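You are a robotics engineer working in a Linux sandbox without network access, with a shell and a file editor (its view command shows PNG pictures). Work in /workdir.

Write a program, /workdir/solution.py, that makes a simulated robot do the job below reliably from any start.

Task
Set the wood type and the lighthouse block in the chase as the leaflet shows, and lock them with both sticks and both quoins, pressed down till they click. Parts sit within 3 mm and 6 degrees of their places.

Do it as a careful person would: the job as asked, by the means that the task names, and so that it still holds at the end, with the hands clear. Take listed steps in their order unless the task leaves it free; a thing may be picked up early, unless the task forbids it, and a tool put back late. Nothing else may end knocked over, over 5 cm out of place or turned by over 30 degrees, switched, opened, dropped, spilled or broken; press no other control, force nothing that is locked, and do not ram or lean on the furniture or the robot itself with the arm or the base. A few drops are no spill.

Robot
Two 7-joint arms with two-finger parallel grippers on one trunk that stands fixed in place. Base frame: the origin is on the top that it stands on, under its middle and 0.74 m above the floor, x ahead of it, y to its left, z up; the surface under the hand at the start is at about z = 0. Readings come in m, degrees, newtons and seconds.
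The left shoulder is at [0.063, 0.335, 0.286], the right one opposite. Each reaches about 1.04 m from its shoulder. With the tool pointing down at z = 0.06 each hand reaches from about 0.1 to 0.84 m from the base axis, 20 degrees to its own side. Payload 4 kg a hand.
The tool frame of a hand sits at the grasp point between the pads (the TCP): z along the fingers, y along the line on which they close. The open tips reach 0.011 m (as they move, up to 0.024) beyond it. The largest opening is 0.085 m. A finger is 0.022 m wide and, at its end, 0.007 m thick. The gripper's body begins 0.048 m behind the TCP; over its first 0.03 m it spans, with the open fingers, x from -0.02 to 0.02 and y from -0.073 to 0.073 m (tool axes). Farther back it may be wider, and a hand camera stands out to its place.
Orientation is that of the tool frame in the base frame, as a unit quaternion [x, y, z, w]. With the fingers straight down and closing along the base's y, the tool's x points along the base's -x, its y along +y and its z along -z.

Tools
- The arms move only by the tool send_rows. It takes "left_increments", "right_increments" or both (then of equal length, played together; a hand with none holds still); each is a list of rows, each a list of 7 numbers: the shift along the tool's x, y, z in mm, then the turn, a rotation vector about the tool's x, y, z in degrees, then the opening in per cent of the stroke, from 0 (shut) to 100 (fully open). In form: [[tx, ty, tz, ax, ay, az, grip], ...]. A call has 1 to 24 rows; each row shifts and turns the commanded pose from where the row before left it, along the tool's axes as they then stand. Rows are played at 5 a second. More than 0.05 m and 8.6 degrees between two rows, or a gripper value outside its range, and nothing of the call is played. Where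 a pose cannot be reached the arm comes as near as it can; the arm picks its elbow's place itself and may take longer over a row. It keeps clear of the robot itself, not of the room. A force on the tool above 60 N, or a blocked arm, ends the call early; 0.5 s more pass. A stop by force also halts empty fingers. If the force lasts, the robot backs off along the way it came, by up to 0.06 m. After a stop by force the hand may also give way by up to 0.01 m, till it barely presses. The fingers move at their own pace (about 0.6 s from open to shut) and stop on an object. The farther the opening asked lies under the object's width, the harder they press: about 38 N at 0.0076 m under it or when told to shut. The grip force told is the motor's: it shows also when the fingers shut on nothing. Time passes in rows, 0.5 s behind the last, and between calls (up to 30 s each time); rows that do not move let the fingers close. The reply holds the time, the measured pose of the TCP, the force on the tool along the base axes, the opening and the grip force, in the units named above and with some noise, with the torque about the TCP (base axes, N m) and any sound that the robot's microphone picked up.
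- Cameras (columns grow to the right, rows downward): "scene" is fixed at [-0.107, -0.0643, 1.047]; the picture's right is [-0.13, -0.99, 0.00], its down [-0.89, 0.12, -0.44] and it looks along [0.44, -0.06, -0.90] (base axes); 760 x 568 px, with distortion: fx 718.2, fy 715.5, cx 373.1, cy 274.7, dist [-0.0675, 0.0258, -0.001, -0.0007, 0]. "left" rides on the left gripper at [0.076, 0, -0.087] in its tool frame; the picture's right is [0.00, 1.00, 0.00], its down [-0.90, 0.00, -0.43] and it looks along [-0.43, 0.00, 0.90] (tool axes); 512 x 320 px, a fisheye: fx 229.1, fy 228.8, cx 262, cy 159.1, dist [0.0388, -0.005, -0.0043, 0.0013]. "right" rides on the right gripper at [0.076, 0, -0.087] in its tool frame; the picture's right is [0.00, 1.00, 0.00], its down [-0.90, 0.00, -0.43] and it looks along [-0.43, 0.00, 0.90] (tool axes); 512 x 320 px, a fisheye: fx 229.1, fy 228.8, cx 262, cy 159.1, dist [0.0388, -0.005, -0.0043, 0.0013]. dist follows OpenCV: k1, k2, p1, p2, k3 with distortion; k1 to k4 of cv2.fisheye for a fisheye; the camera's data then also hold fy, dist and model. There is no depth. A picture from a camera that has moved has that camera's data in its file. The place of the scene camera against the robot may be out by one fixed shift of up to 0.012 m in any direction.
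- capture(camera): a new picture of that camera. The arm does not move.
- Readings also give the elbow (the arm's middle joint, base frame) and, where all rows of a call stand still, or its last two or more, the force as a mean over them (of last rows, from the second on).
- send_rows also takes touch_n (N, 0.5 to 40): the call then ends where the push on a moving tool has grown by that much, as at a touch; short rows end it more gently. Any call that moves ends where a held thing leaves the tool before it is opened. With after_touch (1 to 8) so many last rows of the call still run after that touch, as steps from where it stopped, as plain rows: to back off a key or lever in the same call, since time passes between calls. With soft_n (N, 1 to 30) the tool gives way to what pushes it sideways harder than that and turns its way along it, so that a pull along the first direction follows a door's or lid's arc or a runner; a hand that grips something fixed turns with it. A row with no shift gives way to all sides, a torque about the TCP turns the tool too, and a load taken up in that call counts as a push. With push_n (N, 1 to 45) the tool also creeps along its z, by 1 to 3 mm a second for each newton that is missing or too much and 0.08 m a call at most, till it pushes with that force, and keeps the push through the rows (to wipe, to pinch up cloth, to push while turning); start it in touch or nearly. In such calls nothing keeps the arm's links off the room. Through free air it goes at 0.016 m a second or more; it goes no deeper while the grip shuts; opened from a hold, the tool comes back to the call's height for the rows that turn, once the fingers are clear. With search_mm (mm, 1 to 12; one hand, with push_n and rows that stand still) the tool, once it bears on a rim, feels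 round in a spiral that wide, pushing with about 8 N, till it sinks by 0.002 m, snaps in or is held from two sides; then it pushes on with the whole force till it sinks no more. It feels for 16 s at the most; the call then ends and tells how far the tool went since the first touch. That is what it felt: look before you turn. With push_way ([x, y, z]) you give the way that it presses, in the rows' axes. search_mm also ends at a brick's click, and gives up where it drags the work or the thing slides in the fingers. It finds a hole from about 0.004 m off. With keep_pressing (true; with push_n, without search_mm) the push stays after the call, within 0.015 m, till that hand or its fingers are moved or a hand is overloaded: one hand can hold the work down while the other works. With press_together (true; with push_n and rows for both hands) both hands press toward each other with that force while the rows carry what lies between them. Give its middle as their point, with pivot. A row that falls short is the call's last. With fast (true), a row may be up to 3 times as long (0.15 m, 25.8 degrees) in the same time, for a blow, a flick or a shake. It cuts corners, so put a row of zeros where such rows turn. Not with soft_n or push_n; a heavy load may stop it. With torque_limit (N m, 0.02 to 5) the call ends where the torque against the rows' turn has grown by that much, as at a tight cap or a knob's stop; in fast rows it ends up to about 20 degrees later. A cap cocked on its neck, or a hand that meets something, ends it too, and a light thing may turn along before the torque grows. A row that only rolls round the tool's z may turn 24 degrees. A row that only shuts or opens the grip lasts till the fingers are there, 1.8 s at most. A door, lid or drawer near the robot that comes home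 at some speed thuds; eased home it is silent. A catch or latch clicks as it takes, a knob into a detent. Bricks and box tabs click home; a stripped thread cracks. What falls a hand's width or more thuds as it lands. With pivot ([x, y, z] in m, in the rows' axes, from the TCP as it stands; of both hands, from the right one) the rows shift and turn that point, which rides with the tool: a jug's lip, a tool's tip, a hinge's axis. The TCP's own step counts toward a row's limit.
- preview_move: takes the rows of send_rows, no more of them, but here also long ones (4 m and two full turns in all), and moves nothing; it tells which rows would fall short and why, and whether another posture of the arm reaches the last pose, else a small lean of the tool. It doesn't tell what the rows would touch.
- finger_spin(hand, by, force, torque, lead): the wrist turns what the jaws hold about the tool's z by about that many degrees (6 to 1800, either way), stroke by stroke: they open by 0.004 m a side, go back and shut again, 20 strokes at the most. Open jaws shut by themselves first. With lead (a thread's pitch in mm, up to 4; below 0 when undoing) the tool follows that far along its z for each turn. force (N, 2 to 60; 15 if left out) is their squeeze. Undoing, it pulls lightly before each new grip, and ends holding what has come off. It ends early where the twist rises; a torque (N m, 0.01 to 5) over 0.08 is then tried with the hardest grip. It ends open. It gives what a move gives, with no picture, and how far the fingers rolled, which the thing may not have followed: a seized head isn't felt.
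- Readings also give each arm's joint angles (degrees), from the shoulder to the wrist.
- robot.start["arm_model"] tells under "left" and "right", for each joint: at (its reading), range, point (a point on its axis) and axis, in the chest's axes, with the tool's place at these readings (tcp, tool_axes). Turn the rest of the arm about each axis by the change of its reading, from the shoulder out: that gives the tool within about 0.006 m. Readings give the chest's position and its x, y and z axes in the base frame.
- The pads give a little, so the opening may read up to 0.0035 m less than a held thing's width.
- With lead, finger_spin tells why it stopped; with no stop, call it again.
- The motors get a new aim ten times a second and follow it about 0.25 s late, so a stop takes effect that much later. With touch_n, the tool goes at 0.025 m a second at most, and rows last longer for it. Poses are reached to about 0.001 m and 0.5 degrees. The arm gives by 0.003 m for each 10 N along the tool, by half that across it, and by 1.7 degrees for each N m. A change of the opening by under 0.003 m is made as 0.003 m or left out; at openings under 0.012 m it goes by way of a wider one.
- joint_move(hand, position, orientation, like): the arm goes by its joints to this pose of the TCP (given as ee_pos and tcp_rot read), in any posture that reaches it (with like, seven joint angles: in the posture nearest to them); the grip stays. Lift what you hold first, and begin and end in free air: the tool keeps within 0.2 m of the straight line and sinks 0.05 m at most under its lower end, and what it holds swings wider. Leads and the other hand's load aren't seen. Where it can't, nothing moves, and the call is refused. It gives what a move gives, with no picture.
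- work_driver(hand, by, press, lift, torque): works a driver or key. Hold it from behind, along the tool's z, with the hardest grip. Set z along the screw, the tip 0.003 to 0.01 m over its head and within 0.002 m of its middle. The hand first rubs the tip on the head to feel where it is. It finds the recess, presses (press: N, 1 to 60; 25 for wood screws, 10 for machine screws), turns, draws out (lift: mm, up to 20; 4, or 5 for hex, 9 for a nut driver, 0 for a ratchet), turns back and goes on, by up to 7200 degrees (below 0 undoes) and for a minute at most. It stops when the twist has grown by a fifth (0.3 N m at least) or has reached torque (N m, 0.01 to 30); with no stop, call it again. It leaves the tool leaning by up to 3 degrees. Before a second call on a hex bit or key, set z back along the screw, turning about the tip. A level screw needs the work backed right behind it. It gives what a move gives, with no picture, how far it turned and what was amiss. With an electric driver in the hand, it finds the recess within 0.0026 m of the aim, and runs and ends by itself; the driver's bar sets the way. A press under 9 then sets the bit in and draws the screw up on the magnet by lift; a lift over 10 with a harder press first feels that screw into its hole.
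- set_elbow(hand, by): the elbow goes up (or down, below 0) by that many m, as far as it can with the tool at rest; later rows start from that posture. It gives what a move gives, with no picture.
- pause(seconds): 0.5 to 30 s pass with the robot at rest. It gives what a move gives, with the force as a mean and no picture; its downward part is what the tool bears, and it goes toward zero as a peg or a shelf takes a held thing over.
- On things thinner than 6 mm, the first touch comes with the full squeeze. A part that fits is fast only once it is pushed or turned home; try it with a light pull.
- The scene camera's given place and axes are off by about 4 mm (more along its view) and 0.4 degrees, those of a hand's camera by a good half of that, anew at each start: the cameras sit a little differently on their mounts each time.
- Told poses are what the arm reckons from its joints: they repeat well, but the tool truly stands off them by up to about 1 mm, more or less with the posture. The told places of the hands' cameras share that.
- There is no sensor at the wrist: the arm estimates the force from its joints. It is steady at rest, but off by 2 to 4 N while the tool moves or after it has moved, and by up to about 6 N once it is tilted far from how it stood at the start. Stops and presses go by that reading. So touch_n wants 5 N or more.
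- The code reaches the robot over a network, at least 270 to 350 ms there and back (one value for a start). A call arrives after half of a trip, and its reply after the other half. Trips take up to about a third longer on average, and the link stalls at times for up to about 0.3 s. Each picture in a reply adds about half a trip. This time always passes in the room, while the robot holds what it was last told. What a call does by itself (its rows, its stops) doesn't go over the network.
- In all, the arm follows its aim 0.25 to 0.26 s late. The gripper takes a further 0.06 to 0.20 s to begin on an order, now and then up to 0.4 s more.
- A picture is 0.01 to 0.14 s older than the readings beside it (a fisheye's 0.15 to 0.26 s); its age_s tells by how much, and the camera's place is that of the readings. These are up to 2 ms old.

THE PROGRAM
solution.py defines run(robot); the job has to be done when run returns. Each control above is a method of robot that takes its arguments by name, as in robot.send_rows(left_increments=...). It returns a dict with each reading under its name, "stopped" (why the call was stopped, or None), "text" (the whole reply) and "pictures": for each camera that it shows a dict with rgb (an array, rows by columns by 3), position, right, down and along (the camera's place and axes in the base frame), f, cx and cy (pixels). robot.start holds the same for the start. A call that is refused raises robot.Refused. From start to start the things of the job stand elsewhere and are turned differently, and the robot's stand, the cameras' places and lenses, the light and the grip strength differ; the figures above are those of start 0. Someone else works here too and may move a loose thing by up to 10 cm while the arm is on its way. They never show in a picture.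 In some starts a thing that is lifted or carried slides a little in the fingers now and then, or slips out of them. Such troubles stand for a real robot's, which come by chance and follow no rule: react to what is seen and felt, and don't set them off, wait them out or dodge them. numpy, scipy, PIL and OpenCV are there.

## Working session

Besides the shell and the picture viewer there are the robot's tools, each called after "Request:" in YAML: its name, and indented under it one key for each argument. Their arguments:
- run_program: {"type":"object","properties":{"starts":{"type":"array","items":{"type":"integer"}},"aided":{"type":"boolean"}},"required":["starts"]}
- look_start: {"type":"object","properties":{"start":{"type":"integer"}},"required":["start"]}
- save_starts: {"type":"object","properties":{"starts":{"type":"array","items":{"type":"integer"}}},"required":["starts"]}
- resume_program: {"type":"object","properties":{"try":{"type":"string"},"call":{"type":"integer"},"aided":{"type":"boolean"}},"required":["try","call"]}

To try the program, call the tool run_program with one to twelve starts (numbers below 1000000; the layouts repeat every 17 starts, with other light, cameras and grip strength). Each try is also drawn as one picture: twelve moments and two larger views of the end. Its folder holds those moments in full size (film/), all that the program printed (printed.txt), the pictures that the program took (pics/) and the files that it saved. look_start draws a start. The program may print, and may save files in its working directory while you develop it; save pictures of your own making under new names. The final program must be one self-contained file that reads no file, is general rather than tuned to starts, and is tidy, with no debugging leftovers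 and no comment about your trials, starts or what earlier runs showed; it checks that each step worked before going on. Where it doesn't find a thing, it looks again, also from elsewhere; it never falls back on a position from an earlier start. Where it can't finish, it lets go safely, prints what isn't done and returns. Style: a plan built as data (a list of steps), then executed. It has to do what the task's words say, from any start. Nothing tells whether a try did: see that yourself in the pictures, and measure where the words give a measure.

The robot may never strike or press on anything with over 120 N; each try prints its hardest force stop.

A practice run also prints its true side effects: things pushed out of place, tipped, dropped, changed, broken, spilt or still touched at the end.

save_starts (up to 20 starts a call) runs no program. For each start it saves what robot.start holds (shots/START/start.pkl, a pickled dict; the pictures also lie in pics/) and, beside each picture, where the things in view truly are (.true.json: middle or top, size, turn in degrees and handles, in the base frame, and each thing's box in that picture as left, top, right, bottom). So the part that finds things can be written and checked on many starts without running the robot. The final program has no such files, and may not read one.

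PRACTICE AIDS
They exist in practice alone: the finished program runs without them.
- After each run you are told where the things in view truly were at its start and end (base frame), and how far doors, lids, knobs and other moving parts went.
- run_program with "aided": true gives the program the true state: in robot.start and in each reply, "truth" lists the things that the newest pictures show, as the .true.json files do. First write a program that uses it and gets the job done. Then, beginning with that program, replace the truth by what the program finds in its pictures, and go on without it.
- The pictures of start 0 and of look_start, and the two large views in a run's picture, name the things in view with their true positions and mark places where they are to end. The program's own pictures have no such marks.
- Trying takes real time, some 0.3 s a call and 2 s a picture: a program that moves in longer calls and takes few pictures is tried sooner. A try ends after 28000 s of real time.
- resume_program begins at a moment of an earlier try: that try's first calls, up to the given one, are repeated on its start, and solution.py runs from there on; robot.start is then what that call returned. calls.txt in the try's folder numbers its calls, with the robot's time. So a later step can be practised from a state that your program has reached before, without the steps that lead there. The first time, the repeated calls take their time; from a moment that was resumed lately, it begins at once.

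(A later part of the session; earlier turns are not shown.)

```bash
cd /workdir && wc -l src/*.py && cat src/a_geom.py src/b_parts.py
```

```text
  136 src/a_geom.py
  207 src/b_parts.py
  235 src/c_view.py
  254 src/c_w_find.py
  153 src/d_arm.py
  114 src/e_room.py
  237 src/f_plan.py
   68 src/g_steps.py
  497 src/h_job.py
 1901 total
"""Set wood type and a lighthouse block in a chase and lock the forme with sticks and quoins.

Lengths are in millimetres, angles in degrees, poses are 4 x 4 matrices in the base frame.
"""
import itertools
from dataclasses import dataclass, field, replace
from functools import cached_property

import cv2
import numpy as np
from scipy import fft, ndimage
from scipy.spatial.transform import Rotation


# ---------------------------------------------------------------------------------------------
# Geometry
# ---------------------------------------------------------------------------------------------

X, Y, Z = np.eye(3)


def frame(rotation=None, origin=(0, 0, 0)):
    pose = np.eye(4)
    if rotation is not None:
        pose[:3, :3] = rotation
    pose[:3, 3] = origin
    return pose


def shift(x=0.0, y=0.0, z=0.0):
    return frame(None, (x, y, z))


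def rotation_of(vector):
    """Rotation matrix of a rotation vector given in radians."""
    return cv2.Rodrigues(np.asarray(vector, float))[0]


def vector_of(rotation):
    return Rotation.from_matrix(rotation).as_rotvec()


def turn(axis, degrees):
    return frame(rotation_of(np.asarray(axis, float) * np.radians(degrees)))


def inverse(pose):
    return frame(pose[:3, :3].T, -pose[:3, :3].T @ pose[:3, 3])


def apply(pose, points):
    return np.asarray(points, float) @ pose[:3, :3].T + pose[:3, 3]


def moved(pose, offset):
    """The pose shifted along the base axes."""
    return frame(pose[:3, :3], pose[:3, 3] + offset)


def yaw_of(pose):
    return np.degrees(np.arctan2(pose[1, 0], pose[0, 0]))


def gap(a, b):
    """Distance and angle between two poses."""
    cosine = (np.trace(a[:3, :3].T @ b[:3, :3]) - 1) / 2
    return np.linalg.norm(a[:3, 3] - b[:3, 3]), np.degrees(np.arccos(np.clip(cosine, -1, 1)))


def between(a, b, share):
    rotation = a[:3, :3] @ rotation_of(share * vector_of(a[:3, :3].T @ b[:3, :3]))
    return frame(rotation, a[:3, 3] + share * (b[:3, 3] - a[:3, 3]))


def length(vectors):
    return np.sqrt(np.einsum("...i,...i", vectors, vectors))


def largest(vectors):
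    return np.maximum(np.maximum(vectors[..., 0], vectors[..., 1]), vectors[..., 2])


def unit(vectors):
    return vectors / (length(vectors)[..., None] + 1e-12)


def lean_of(pose):
    """How far a box at this pose is from resting flat on one of its faces."""
    return np.degrees(np.arccos(min(1.0, np.abs(pose[2, :3]).max())))


def levelled(pose):
    """The nearest pose in which a box rests flat."""
    axis = np.abs(pose[2, :3]).argmax()
    up = pose[:3, axis] * np.sign(pose[2, axis])
    return frame(rotation_of(unit(np.cross(up, Z)) * np.radians(lean_of(pose))) @ pose[:3, :3], pose[:3, 3])


def corners(low, high):
    return np.array(list(itertools.product(*zip(low, high))), float)


def upright_tool(yaw, pitch=0.0):
    """Tool pointing down; at yaw 0 its camera is on the -x side, and pitch raises the camera."""
    return turn(Z, yaw) @ frame(np.diag([-1.0, 1.0, -1.0])) @ turn(Y, pitch)


@dataclass
class Box:
    pose: np.ndarray
    half: np.ndarray

    @staticmethod
    def spanning(low, high, pose=np.eye(4)):
        low, high = np.array(low, float), np.array(high, float)
        return Box(pose @ shift(*(low + high) / 2), (high - low) / 2)

    @property
    def top(self):
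        return self.pose[2, 3] + np.abs(self.pose[2, :3]) @ self.half

    def distance(self, points):
        over = np.abs((points - self.pose[:3, 3]) @ self.pose[:3, :3]) - self.half
        return length(np.maximum(over, 0)) + np.minimum(largest(over), 0)

    def blocks(self, eye, points):
        """Whether the box stands between the eye and each point."""
        start = (eye - self.pose[:3, 3]) @ self.pose[:3, :3]
        way = (points - eye) @ self.pose[:3, :3] + 1e-9
        near, far = (-self.half - start) / way, (self.half - start) / way
        enter, leave = largest(np.minimum(near, far)), -largest(-np.maximum(near, far))
        return (enter < leave) & (leave > 0) & (enter < 1 - 1.0 / length(way))


class Setback(Exception):
    """Something did not go as planned; the step has to look again and start over."""


# ---------------------------------------------------------------------------------------------
# Models of the chase and the parts
# ---------------------------------------------------------------------------------------------

@dataclass
class Edges:
    """Points along a model's edges, with the edge's direction and the normals of its two faces."""
    points: np.ndarray
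    along: np.ndarray
    faces: np.ndarray
    inked: np.ndarray

    def __add__(self, other):
        return Edges(*(np.concatenate([a, b]) for a, b in zip(vars(self).values(), vars(other).values())))


def line_edges(lines, spacing, inked=False):
    """Edges from (start, end, first face normal, second face normal) tuples."""
    rows = []
    for start, end, first, second in lines:
        start, end = np.array(start, float), np.array(end, float)
        count = max(1, round(np.linalg.norm(end - start) / spacing))
        rows += [(start + (k + 0.5) / count * (end - start), unit(end - start), (first, second), inked)
                 for k in range(count)]
    return Edges(*(np.array(column) for column in zip(*rows)))


def ring_lines(ring, height, lid=Z):
    """The level edges of a prism whose outline runs with the material on its left."""
    return [((*a, height), (*b, height), lid, unit(np.array([b[1] - a[1], a[0] - b[0], 0.0])))
            for a, b in zip(ring, [*ring[1:], ring[0]])]


def rectangle(left, bottom, right, top):
    return [(left, bottom), (right, bottom), (right, top), (left, top)]


def box_skin(box, spacing):
    """Points spread over a box's faces, clear of its edges, and their normals."""
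    spans = [np.linspace(-1, 1, max(2, int(2 * half / spacing))) * max(half - 0.7 * spacing, 0)
             for half in box.half]
    points, normals = [], []
    for axis, side in itertools.product(range(3), (-1, 1)):
        face = list(itertools.product(*spans[:axis], [side * box.half[axis]], *spans[axis + 1:]))
        points += face
        normals += [side * np.eye(3)[axis]] * len(face)
    return apply(box.pose, points), np.array(normals)


def box_lines(low, high):
    ring = rectangle(*low[:2], *high[:2])
    top, foot = ring_lines(ring, high[2]), ring_lines(ring, low[2], -Z)
    return top + foot + [(foot[k][0], top[k][0], top[k - 1][3], top[k][3]) for k in range(4)]


# The chase's frame lies on the table under its middle; x runs along the lines of type, y up the forme.
FLOOR, WALL = 6.0, 20.0
LEFT, RIGHT, BOTTOM, TOP = -88.8, 76.8, -45.4, 57.5
LONG_NOTCH, LONG_NOTCH_DEPTH = (-41.35, 15.45), -59.5
SHORT_NOTCH, SHORT_NOTCH_DEPTH = (-6.9, 33.9), 91.0
OUTER_X, OUTER_Y = 103.0, 71.5

CHASE_RING = [(LEFT, TOP), (RIGHT, TOP), (RIGHT, SHORT_NOTCH[1]), (SHORT_NOTCH_DEPTH, SHORT_NOTCH[1]),
              (SHORT_NOTCH_DEPTH, SHORT_NOTCH[0]), (RIGHT, SHORT_NOTCH[0]), (RIGHT, BOTTOM),
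              (LONG_NOTCH[1], BOTTOM), (LONG_NOTCH[1], LONG_NOTCH_DEPTH),
              (LONG_NOTCH[0], LONG_NOTCH_DEPTH), (LONG_NOTCH[0], BOTTOM), (LEFT, BOTTOM)]
CHASE_EDGES = line_edges(
    ring_lines(CHASE_RING, WALL) + [(a, b, side, side) for a, b, _, side in ring_lines(CHASE_RING, FLOOR)]
    + ring_lines(rectangle(-OUTER_X, -OUTER_Y, OUTER_X, OUTER_Y), WALL), 4)
CHASE_WALLS = [Box.spanning((x0, y0, 0), (x1, y1, WALL)) for x0, y0, x1, y1 in (
    (-OUTER_X, -OUTER_Y, LEFT, OUTER_Y), (-OUTER_X, TOP, OUTER_X, OUTER_Y),
    (SHORT_NOTCH_DEPTH, -OUTER_Y, OUTER_X, OUTER_Y), (-OUTER_X, -OUTER_Y, OUTER_X, LONG_NOTCH_DEPTH),
    (RIGHT, SHORT_NOTCH[1], OUTER_X, OUTER_Y), (RIGHT, -OUTER_Y, OUTER_X, SHORT_NOTCH[0]),
    (LONG_NOTCH[1], -OUTER_Y, OUTER_X, BOTTOM), (-OUTER_X, -OUTER_Y, LONG_NOTCH[0], BOTTOM))]


def arc(x, y, across, along, start, end):
    """Points on a slightly squared ellipse, as the bowls of the letters are cut."""
    angles = np.radians(np.linspace(start, end, 1 + int(abs(end - start) / 15)))
    rays = np.c_[np.cos(angles), np.sin(angles)]
    return [tuple(point) for point in np.sign(rays) * np.abs(rays) ** 0.72 * (across, along) + (x, y)]


def mirrored(half):
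    """A whole outline from its right half, given from the bottom up."""
    return [*half, *((-x, y) for x, y in reversed(half) if x)]


@dataclass(eq=False)
class Kind:
    """A box-shaped thing: its size, colour, place in the chase and the inked figure on its face.

    The figure stands out by relief; plain is the part of the face that bears no finer lines.
    A wedge is thinner at its foot by twice the taper.
    """
    name: str
    size: tuple
    colour: str
    place: np.ndarray = None
    figure: list = field(default_factory=list)
    relief: float = 0.0
    two_way: bool = False
    plain: tuple = (-99, -99, 99, 99)
    taper: float = 0.0

    def __post_init__(self):
        self.size = np.array(self.size, float)
        self.half = self.size / 2
        self.corners = corners(-self.half, self.half)
        self.grain = max(1.0, np.sqrt(self.size[0] * self.size[1]) / 55)
        shoulder = self.half - self.relief * Z
        self.body = Box.spanning(-self.half, shoulder)
        self.solids = [self.body]
        self.edges = line_edges(box_lines(-self.half, shoulder), 3.5 * self.grain)
        self.skin, self.normals = box_skin(self.body, 2.5 * self.grain)
        points, normals = box_skin(self.body, 4 * self.grain)
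        self.halo = points + 4.5 * self.grain * normals
        self.halo_sides = (normals @ np.r_[np.eye(3), -np.eye(3)].T > 0.5).astype(float)
        self.inked = np.zeros(len(self.skin), bool)
        if self.figure:
            self.cut_figure()
        if self.taper:
            self.cut_wedge()
        self.has_face = bool(self.figure or self.taper)
        axes = (X, Y, Z) if not self.has_face else (Z,) if self.two_way else ()
        self.symmetries = [np.eye(4), *(turn(axis, 180) for axis in axes)]

    def cut_figure(self):
        top, face = self.half[2], self.normals[:, 2] > 0.5
        depth = np.array([[cv2.pointPolygonTest(np.float32(ring), tuple(point[:2]), True)
                           for ring in self.figure] for point in self.skin])
        self.inked = face & ((depth > 0).sum(axis=1) % 2 == 1)
        self.skin[face, 2] = top
        within = ((self.skin[:, :2] > self.plain[:2]) & (self.skin[:, :2] < self.plain[2:])).all(axis=1)
        plain = ~face | within & (np.abs(depth).min(axis=1) > 1.2)
        outline = [line for ring in self.figure for line in ring_lines(ring, top)]
        self.edges += line_edges(
            [(a, b, Z, unit(0.13 * Z - side)) for a, b, _, side in outline]
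            + [(a - self.relief * Z, b - self.relief * Z, Z, unit(0.13 * Z + side))
               for a, b, _, side in outline], 3 * self.grain, inked=True)
        walls = line_edges(outline, 2.5)
        count = len(walls.points) if self.relief else 0
        self.skin = np.r_[self.skin[plain], walls.points[:count] - 0.4 * self.relief * Z]
        self.normals = np.r_[self.normals[plain], walls.faces[:count, 1]]
        self.inked = np.r_[self.inked[plain], np.ones(count, bool)]

    def cut_wedge(self):
        for points in (self.edges.points, self.skin, self.halo):
            points[:, 1] *= 1 - self.taper / self.half[1] * (self.half[2] - points[:, 2]) / self.size[2]
        for normals in (self.edges.faces, self.normals):
            normals[..., 2] -= np.abs(normals[..., 1]) * self.taper / self.size[2]
        self.solids = [Box(np.eye(4), self.half - self.taper * Y)]

    def box(self, pose):
        return Box(pose, self.half)

    def height(self, pose):
        return np.abs(pose[2, :3]) @ self.size

    @cached_property
    def stances(self):
        """The ways in which it can rest that look different, face up first."""
        found = []
        for stance in (np.eye(4), turn(X, 90), turn(Y, 90), turn(Y, -90), turn(X, -90), turn(X, 180)):
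            if not any((other @ flip)[2, :3] @ stance[2, :3] > 0.9
                       for other in found for flip in self.symmetries):
                found.append(stance)
        return found


def letter(name, width, left, row, figure, two_way=False):
    place = shift(LEFT + left + width / 2, TOP - 22.2 - 44.1 * row, FLOOR + 11.5)
    return Kind("letter " + name, (width, 44, 23), "wood", place, figure, 3.0, two_way)


LETTER_W = letter("W", 41, 0, 0, [mirrored(
    [(0, 3.5), (5.5, -19), (11.2, -19), (18.2, 19), (12.2, 19), (7.9, -5.4), (3, 19)])])
LETTER_O = letter("O", 30, 41, 0, [arc(0, 0, 13, 19.2, 0, 345), arc(0, 0, 6.3, 12.5, 345, 0)], True)
LETTER_L = letter("L", 23, 71, 0, [[(-9.6, -19), (9.3, -19), (9.3, 19), (2.7, 19), (2.7, -12.4), (-9.6, -12.4)]])
LETTER_E = letter("E", 25, 0, 1, [[
    (-10.2, -19), (10, -19), (10, 19), (-10.2, 19), (-10.2, 12.4), (3.3, 12.4), (3.3, 3.2), (-7, 3.2),
    (-7, -3.2), (3.3, -3.2), (3.3, -12.4), (-10.2, -12.4)]])
LETTER_D = letter("D", 28, 25, 1, [[(11.9, -19), (11.9, 19), *arc(3, 0, 15, 19, 90, 270)],
                                   [(5.4, 12.4), (5.4, -12.4), *arc(3, 0, 8.4, 12.4, 270, 90)]])
LETTER_I = letter("I", 14.5, 53, 1, [rectangle(-3.3, -19, 3.3, 19)], True)
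LETTER_T = letter("T", 26.5, 67.5, 1, [mirrored([(3.3, -19), (3.3, 12.4), (11, 12.4), (11, 19)])])
LIGHTHOUSE = Kind("lighthouse block", (56, 88, 23), "wood", shift(LEFT + 122.4, TOP - 44.2, FLOOR + 11.5), [
    mirrored([(20.8, -26.2), (12.3, -18), (8.7, -17.8), (7.8, -8.5)]), mirrored([(6.9, -2.4), (6.1, 6.5)]),
    mirrored([(5.2, 12.3), (4.5, 21), (7.3, 21), (7.3, 23)]), mirrored([(6.6, 30.5), (0, 36.5)]),
    [(-23.2, 22), (-9, 27.1), (-23.2, 32)], [(23.2, 32), (9, 27.1), (23.2, 22)]],
    plain=(-23, -26, 23, 39))
LONG_STICK = Kind("long stick", (165, 14, 19), "brown", shift((LEFT + RIGHT) / 2, BOTTOM + 7.1, FLOOR + 9.5))
SHORT_STICK = Kind("short stick", (88, 14, 19), "brown", shift(RIGHT - 7.1, TOP - 44.3, FLOOR + 9.5) @ turn(Z, 90))
LONG_QUOIN = Kind("long quoin", (56, 14, 22), "red", shift(np.mean(LONG_NOTCH), BOTTOM - 7, FLOOR + 11),
                  two_way=True, taper=2.0)
SHORT_QUOIN = Kind("short quoin", (40, 14, 22), "red", shift(RIGHT + 7, np.mean(SHORT_NOTCH), FLOOR + 11) @ turn(Z, 90),
                   two_way=True, taper=2.0)
LETTERS = [LETTER_W, LETTER_O, LETTER_L, LETTER_E, LETTER_D, LETTER_I, LETTER_T]
PARTS = [*LETTERS, LIGHTHOUSE, LONG_STICK, SHORT_STICK, LONG_QUOIN, SHORT_QUOIN]

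BOARD = Kind("board", (220, 250, 9), "wood")
CHASE = Kind("chase", (2 * OUTER_X, 2 * OUTER_Y, WALL), "ink")
CHASE.edges = replace(CHASE_EDGES, points=CHASE_EDGES.points - WALL / 2 * Z)
CHASE_LOOKALIKES = [shift(x, y) @ turn(Z, yaw) for x in (-12, 0, 12) for y in (-12, 0, 12) for yaw in (0, 180)]
CHASE.solids = [Box(shift(z=-WALL / 2) @ wall.pose, wall.half) for wall in CHASE_WALLS]
```

```bash
cd /workdir && cat src/f_plan.py src/g_steps.py
```

```text
# ---------------------------------------------------------------------------------------------
# Planning of looks, grasps and routes
# ---------------------------------------------------------------------------------------------

WIDEST_GRIP = 66.0
HOVER = 55.0
STANCES = [np.eye(4), turn(X, 90), turn(X, -90), turn(Y, 90), turn(Y, -90), turn(X, 180)]


def turns_needed(kind, pose):
    """How many quarter turns between the fingers bring a part face up."""
    axis = np.abs(pose[2, :3]).argmax()
    if axis == 2:
        return 2 if kind.has_face and pose[2, 2] < 0 else 0
    return 1 if kind.size[1 - axis] <= WIDEST_GRIP else 2


@dataclass(eq=False)
class Grasp:
    """A hold on a part: the tool's pose in the part's frame, and the openings round and on it."""
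    tool: np.ndarray
    width: float
    opening: float
    cost: float = 0.0


def pad_area(kind, tool, width):
    """How much of a part's side lies between the pads."""
    pad = np.array([(x, 0, tip_reach(width) - up) for x in range(-10, 11, 2) for up in range(1, 30, 2)])
    return 4.0 * (kind.body.distance(apply(tool, pad)) < 0).sum()


def grasp_of(kind, across, down, pitch, aside, depth, spare=14.0):
    """The grasp that closes along an axis of the part, with its tips so far beyond the part's middle."""
    width = np.abs(across) @ kind.size
    square = frame(np.c_[np.cross(across, down), across, down])
    tool = square @ shift(aside) @ turn(Y, pitch) @ shift(z=depth - tip_reach(width))
    return Grasp(tool, width, width + spare)


def free_grasps(kind, pose):
    """All firm grasps of a part as it lies, whatever it is wanted for."""
    found = []
    for axis, side in itertools.product(range(3), (-1, 1)):
        if kind.size[axis] > WIDEST_GRIP or abs(pose[2, axis]) > 0.72:
            continue
        upward = max(set(range(3)) - {axis}, key=lambda other: abs(pose[2, other]))
        across, down = side * np.eye(3)[axis], -np.sign(pose[2, upward]) * np.eye(3)[upward]
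        reach, high = kind.half[3 - axis - upward], kind.half[upward]
        for pitch, aside, depth, spare in itertools.product(
                range(-60, 76, 15), (0, -0.35 * reach, 0.35 * reach), (6, 3, 0, -3, -0.6 * high), (14, 7)):
            grasp = grasp_of(kind, across, down, pitch, aside, depth, spare)
            area = pad_area(kind, grasp.tool, grasp.width)
            grasp.cost = 400 / (area + 1) + abs(aside) / 10 + (spare < 10)
            if area >= 80:
                found.append(grasp)
    return found


def backed(tools, distances):
    """For each tool pose, the poses so far back along its fingers."""
    return np.asarray(tools).reshape(-1, 1, 4, 4) @ np.array([shift(z=-distance) for distance in distances])


class Planner:
    """Chooses poses and routes that an arm can reach and that keep clear of the room."""

    def __init__(self, room, arms):
        self.room, self.arms = room, arms
        self.failures = []

    def grudge(self, arm, tool):
        """Extra cost of a pose like one at which this arm has failed before."""
        gaps = [gap(tool, pose) for who, pose in self.failures if who is arm]
        return 3.0 * sum(distance < 30 and angle < 20 for distance, angle in gaps)

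    def route(self, arm, goal):
        """Poses from where the arm is to a goal, as low as the things in between allow."""
        kind, grip = arm.held or (None, None)
        points = finger_points(arm.width if kind else arm.opening)
        if kind:
            points = np.r_[points, apply(grip, kind.edges.points[::3])]
        boxes, options = self.room.obstacles(kind), []
        for rise in (0, 25, 60, 110, 170, 240):
            floor = min(arm.aim[2, 3], goal[2, 3]) + rise
            start, end = (moved(pose, (0, 0, max(0, floor - pose[2, 3]))) for pose in (arm.aim, goal))
            path = [start, *arm.swing(start, end), goal]
            if arm.reaches(path[1:]):
                dense = [between(a, b, share) for a, b in zip(path, path[1:]) for share in (0, 0.33, 0.67)]
                room_left = np.minimum(clearance(dense, points, boxes) - 8, hand_clearance(dense, boxes))
                margin = room_left.min() - min(12, room_left[0] - 1, room_left[-1] - 1)
                if margin >= 0:
                    return path
                options.append((margin, path))
        margin, path = max(options, key=lambda option: option[0], default=(-99, None))
        if margin < -10:
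            raise Setback(f"the {arm.side} arm has no free route")
        return path

    def viewpoint(self, arm, point, distance, earlier=(), facing=None, wrist=None):
        """A pose from which to look at a point, from another side than the earlier views."""
        boxes, now = self.room.obstacles(), arm.solve(arm.aim)[0][0]
        tries = list(itertools.product((1, 1.35, 1.8), range(0, 360, 20), (-15, 0, 15, 30, 45, 60)))
        tools = np.array([looking_at(point, distance * far, yaw, pitch) for far, yaw, pitch in tries])
        joints, within = arm.solve(tools)
        rays = tools[:, :3, :3] @ CAMERA_AIM
        costs = np.abs(joints - now).max(axis=1) / 150 + np.array(tries)[:, 0] * 3
        costs += 8 * np.maximum(0, 0.9 + rays[:, 2])
        for view in earlier:
            apart = np.degrees(np.arccos(np.clip(rays @ unit(point - view.pose[:3, 3]), -1, 1)))
            costs += np.maximum(0, 42 - apart) / 10
        if facing is not None:
            costs += 5 * np.maximum(rays @ facing, -0.6)
        if wrist is not None:
            costs += np.abs(joints[:, 6] - wrist) / 20
        for index in np.argsort(costs):
            tool = tools[index]
            if (within[index] and joints[index, 1] > -15 and not self.grudge(arm, tool)
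                    and hand_clearance(tool, boxes)[0] > 10 and clearance(tool, finger_points(STROKE), boxes)[0] > 20
                    and not any(box.blocks(apply(tool, CAMERA_AT), point) for box in self.room.easel + ROBOT_BODY)):
                return tool
        raise Setback(f"the {arm.side} hand finds no place to look from")

    def fitting(self, arm, kind, poses, grasps, boxes):
        """For each pair of a part's pose and a grasp, its cost; infinite where the hand cannot go."""
        tools = np.array([pose @ grasp.tool for pose, grasp in zip(poses, grasps)])
        paths = backed(tools, (0, 12, 30, HOVER))
        costs = np.where(arm.reaches_all(paths), 0.0, np.inf)
        hand = np.full(len(tools), 99.0)
        for openings in {(grasp.width, grasp.opening) for grasp in grasps}:
            chosen = np.isfinite(costs) & [(grasp.width, grasp.opening) == openings for grasp in grasps]
            if chosen.any():
                points = np.concatenate([finger_points(opening) for opening in openings])
                firm = [box for box in boxes if box is not self.room.clutter]
                fingers = clearance(paths[chosen], points, firm).reshape(-1, 4).min(axis=1)
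                soft = clearance(tools[chosen], points, [self.room.clutter], table=False)
                hand[chosen] = hand_clearance(paths[chosen], boxes).reshape(-1, 4).min(axis=1)
                costs[chosen] = np.where(fingers > 1.4, 0.25 * np.maximum(0, 3 - fingers), np.inf)
                costs[chosen] += 0.15 * np.maximum(0, 10 - soft)
        costs += np.where(hand > 1, 0.1 * np.maximum(0, 15 - hand), np.inf)
        return costs + 2 * (1 + tools[:, 2, 2]) ** 2

    def direct(self, step, pose):
        """The arm and grasp with which a part can go from this pose straight into the chase."""
        if turns_needed(step.kind, pose):
            return None
        boxes, options = self.room.obstacles(step.kind), []
        flips = [flip for flip in step.kind.symmetries if (pose @ flip)[2, 2] > 0]
        for arm, flip, grasp in itertools.product(self.arms, flips, step.grasps()):
            if self.can_set(arm, step, inverse(grasp.tool)):
                cost = self.fitting(arm, step.kind, [pose @ flip], [grasp], boxes)[0] + grasp.cost
                cost += self.grudge(arm, pose @ flip @ grasp.tool) + length(pose[:3, 3] - arm.shoulder) / 400
                cost += abs(arm.solve(pose @ flip @ grasp.tool)[0][0, 6]) / 300
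                options.append((cost, arm, replace(grasp, tool=flip @ grasp.tool)))
        cost, arm, grasp = min(options, key=lambda option: option[0], default=(np.inf, None, None))
        return (arm, grasp) if cost < 5.5 else None

    def can_set(self, arm, step, grip):
        """Whether an arm that holds the part so can bring it to its place."""
        tools = [self.room.chase @ pose @ inverse(grip) for pose in step.entry()]
        return arm.reaches([moved(tools[0], (0, 0, 25)), *tools]) and self.hand_is_clear(tools)

    def hand_is_clear(self, tools):
        return hand_clearance(tools, [*self.room.easel, *ROBOT_BODY]).min() > 3

    def free_spots(self, kind):
        """Level places with room to put a part down, as the points of the ground under them."""
        x, y = np.meshgrid(np.arange(170, 451, 20), np.arange(-520, 341, 20))
        spots = np.c_[x.ravel(), y.ravel(), np.zeros(x.size)]
        radius, free = length(kind.half[:2]), np.ones(x.size, bool)
        for board in self.room.boards:
            border = Box(board.pose, board.half + 200 * Z).distance(spots)
            spots[border < 0, 2] = board.top
            free &= np.abs(border) > radius + np.where(border < 0, 4, 22)
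        nearest = np.min([box.distance(spots + 12 * Z) for box in self.room.obstacles(kind)
                          if not any(box is board for board in self.room.boards)], axis=0)
        chase = Box(self.room.chase, np.array([OUTER_X, OUTER_Y, 99]))
        free &= (nearest > radius + 25) & (chase.distance(spots) > radius + 25)
        return spots[free], nearest[free] - radius

    def resting_place(self, arm, step, grasp, stance, near):
        """Where a part so held can be put down in a stance, such that the work can go on from there."""
        kind = step.kind
        spots, elbow_room = self.free_spots(kind)
        yaws = np.array([turn(Z, yaw) @ stance for yaw in range(0, 360, 20)])
        poses = np.repeat(yaws[None], len(spots), axis=0)
        poses[:, :, :3, 3] = (spots + kind.height(stance) / 2 * Z)[:, None]
        costs = (length(spots - near) + length(spots - self.room.chase[:3, 3])) / 400
        costs += np.maximum(0, 70 - elbow_room) / 40 + np.maximum(0, np.abs(spots[:, 0] - 320) - 50) / 60
        poses, costs = poses.reshape(-1, 4, 4), np.repeat(costs, len(yaws))
        joints, within = arm.solve(poses @ grasp.tool)
        costs += np.abs(joints[:, 4]) / 120 + np.abs(joints[:, 6]) / 200 + np.maximum(0, joints[:, 3] - 125) / 15
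        costs += np.maximum(0, 25 - joints[:, 5]) / 20 + np.maximum(0, joints[:, 5] - 100) / 20
        order = [index for index in np.argsort(costs) if within[index]][:400]
        if not order:
            return None
        boxes = self.room.obstacles(kind)
        costs = costs[order] + self.fitting(arm, kind, poses[order], [grasp] * len(order), boxes)
        for index in np.argsort(costs)[:60]:
            pose = poses[order[index]]
            if np.isfinite(costs[index]) and not self.grudge(arm, pose @ grasp.tool) and (
                    turns_needed(kind, pose) or self.direct(step, pose)):
                return pose
        return None

    def stances_for(self, kind, grasp):
        """The stances in which a part so held can be put on level ground, each with a cost."""
        found = []
        for stance in STANCES:
            tool = shift(z=kind.height(stance) / 2) @ stance @ grasp.tool
            if (abs(tool[2, 1]) < 0.2 and tool[2, 2] < -0.3 and hand_clearance(tool, [])[0] > 8
                    and clearance(tool, finger_points(grasp.width), [])[0] > 1.4):
                found.append((10 * turns_needed(kind, stance) + 2 * (1 + tool[2, 2]) ** 2
                              + kind.height(stance) / 100, stance))
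        return sorted(found, key=lambda option: option[0])

    def staging(self, step, pose):
        """The arm and grasp with which a part is best turned over or moved to a handier place."""
        kind, options = step.kind, []
        grasps = [grasp for grasp in free_grasps(kind, pose)
                  if (kind.box(inverse(grasp.tool)).distance(HAND_SPHERES[:, :3]) > HAND_SPHERES[:, 3] + 4).all()]
        for arm in self.arms:
            costs = self.fitting(arm, kind, [pose] * len(grasps), grasps, self.room.obstacles(kind))
            for cost, grasp in zip(costs + length(pose[:3, 3] - arm.shoulder) / 400, grasps):
                if np.isfinite(cost):
                    cost += grasp.cost + self.grudge(arm, pose @ grasp.tool)
                    options += [(cost + more, arm, grasp, stance) for more, stance in self.stances_for(kind, grasp)]
        tried = set()
        for _, arm, grasp, stance in sorted(options, key=lambda option: option[0]):
            posture = (arm.side, *(stance @ grasp.tool)[2, :3].round(1), turns_needed(kind, stance))
            if posture not in tried:
                tried.add(posture)
                if self.resting_place(arm, step, grasp, stance, pose[:3, 3]) is not None:
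                    return arm, grasp
        raise Setback(f"no hand can get at the {kind.name}")


# ---------------------------------------------------------------------------------------------
# The plan
# ---------------------------------------------------------------------------------------------

@dataclass
class Move:
    """A pose on a part's way in: an offset from its place in its own axes, and a tilt about the foot
    of its left end. With "feel", the part goes on in that direction till it touches."""
    offset: tuple
    tilt: float = 0.0
    feel: np.ndarray = None


@dataclass
class Step:
    """How one part goes in.

    The fingers close along the part's axis "across", with their tips one of "depths" under its top.
    "finish" is what the fingertips do once they have let go.
    """
    kind: Kind
    across: np.ndarray
    depths: tuple
    way_in: list
    finish: str

    def grasps(self):
        reach = self.kind.half[:2] @ (1 - self.across[:2])
        return [replace(grasp_of(self.kind, side * self.across, -Z, 0, aside * reach, depth - self.kind.half[2], spare),
                        cost=0.5 * rank + (spare < 10) + 2 * abs(aside))
                for side in (1, -1) for rank, depth in enumerate(self.depths) for spare in (14, 7)
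                for aside in ((0, -0.5, 0.5) if reach > 40 and self.finish != "push" else (0,))]

    def entry(self):
        """The poses of the part on its way in, in the chase's frame."""
        foot = shift(-self.kind.half[0], 0, -self.kind.half[2])
        return [self.kind.place @ shift(*move.offset) @ foot @ turn(Y, -move.tilt) @ inverse(foot)
                for move in self.way_in]


def type_step(kind, depths, aside, slack):
    """Type is stood a finger's room to the right of its place, lined up, and then pushed home."""
    return Step(kind, X, depths, [
        Move((aside, -3.5, 27)), Move((aside, -3.5, 0), feel=-Z), Move((aside, -3.5, 1.2)),
        Move((aside, 0, 1.2), feel=Y), Move((aside, -slack, 0.8))], "push")


def lock_step(kind, depth, last_height, finish):
    """A stick or quoin is rested on the rim, led up to its neighbour, dipped in at one end and levelled."""
    rim, tilt = WALL - FLOOR, np.degrees(7 / kind.size[0])
    return Step(kind, Y, (depth,), [
        Move((5, -6, 27)), Move((5, -6, rim), feel=-Z), Move((5, -6, rim + 1.8)),
        Move((5, 0, rim + 1.8), feel=Y), Move((5, 1, rim + 1.8)), Move((5, 1, rim - 4), tilt),
        Move((0, 1, rim - 4), tilt, feel=-X), Move((-1.5, 1, rim - 4), tilt), Move((-1.5, 1, rim - 4)),
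        Move((-0.5, 0.3, last_height))], finish)


PLAN = [
    *(type_step(kind, (18, 14, 11), 16.5, 0) for kind in (LETTER_W, LETTER_O, LETTER_L)),
    *(type_step(kind, (18, 14, 11), 16.5, 1.3) for kind in (LETTER_E, LETTER_D, LETTER_I, LETTER_T)),
    type_step(LIGHTHOUSE, (7,), 12.5, 0.5),
    lock_step(LONG_STICK, 5, 10.5, "press"),
    lock_step(SHORT_STICK, 5, 10.5, "press"),
    lock_step(LONG_QUOIN, 8, 8, "click"),
    lock_step(SHORT_QUOIN, 8, 8, "click"),
]
```

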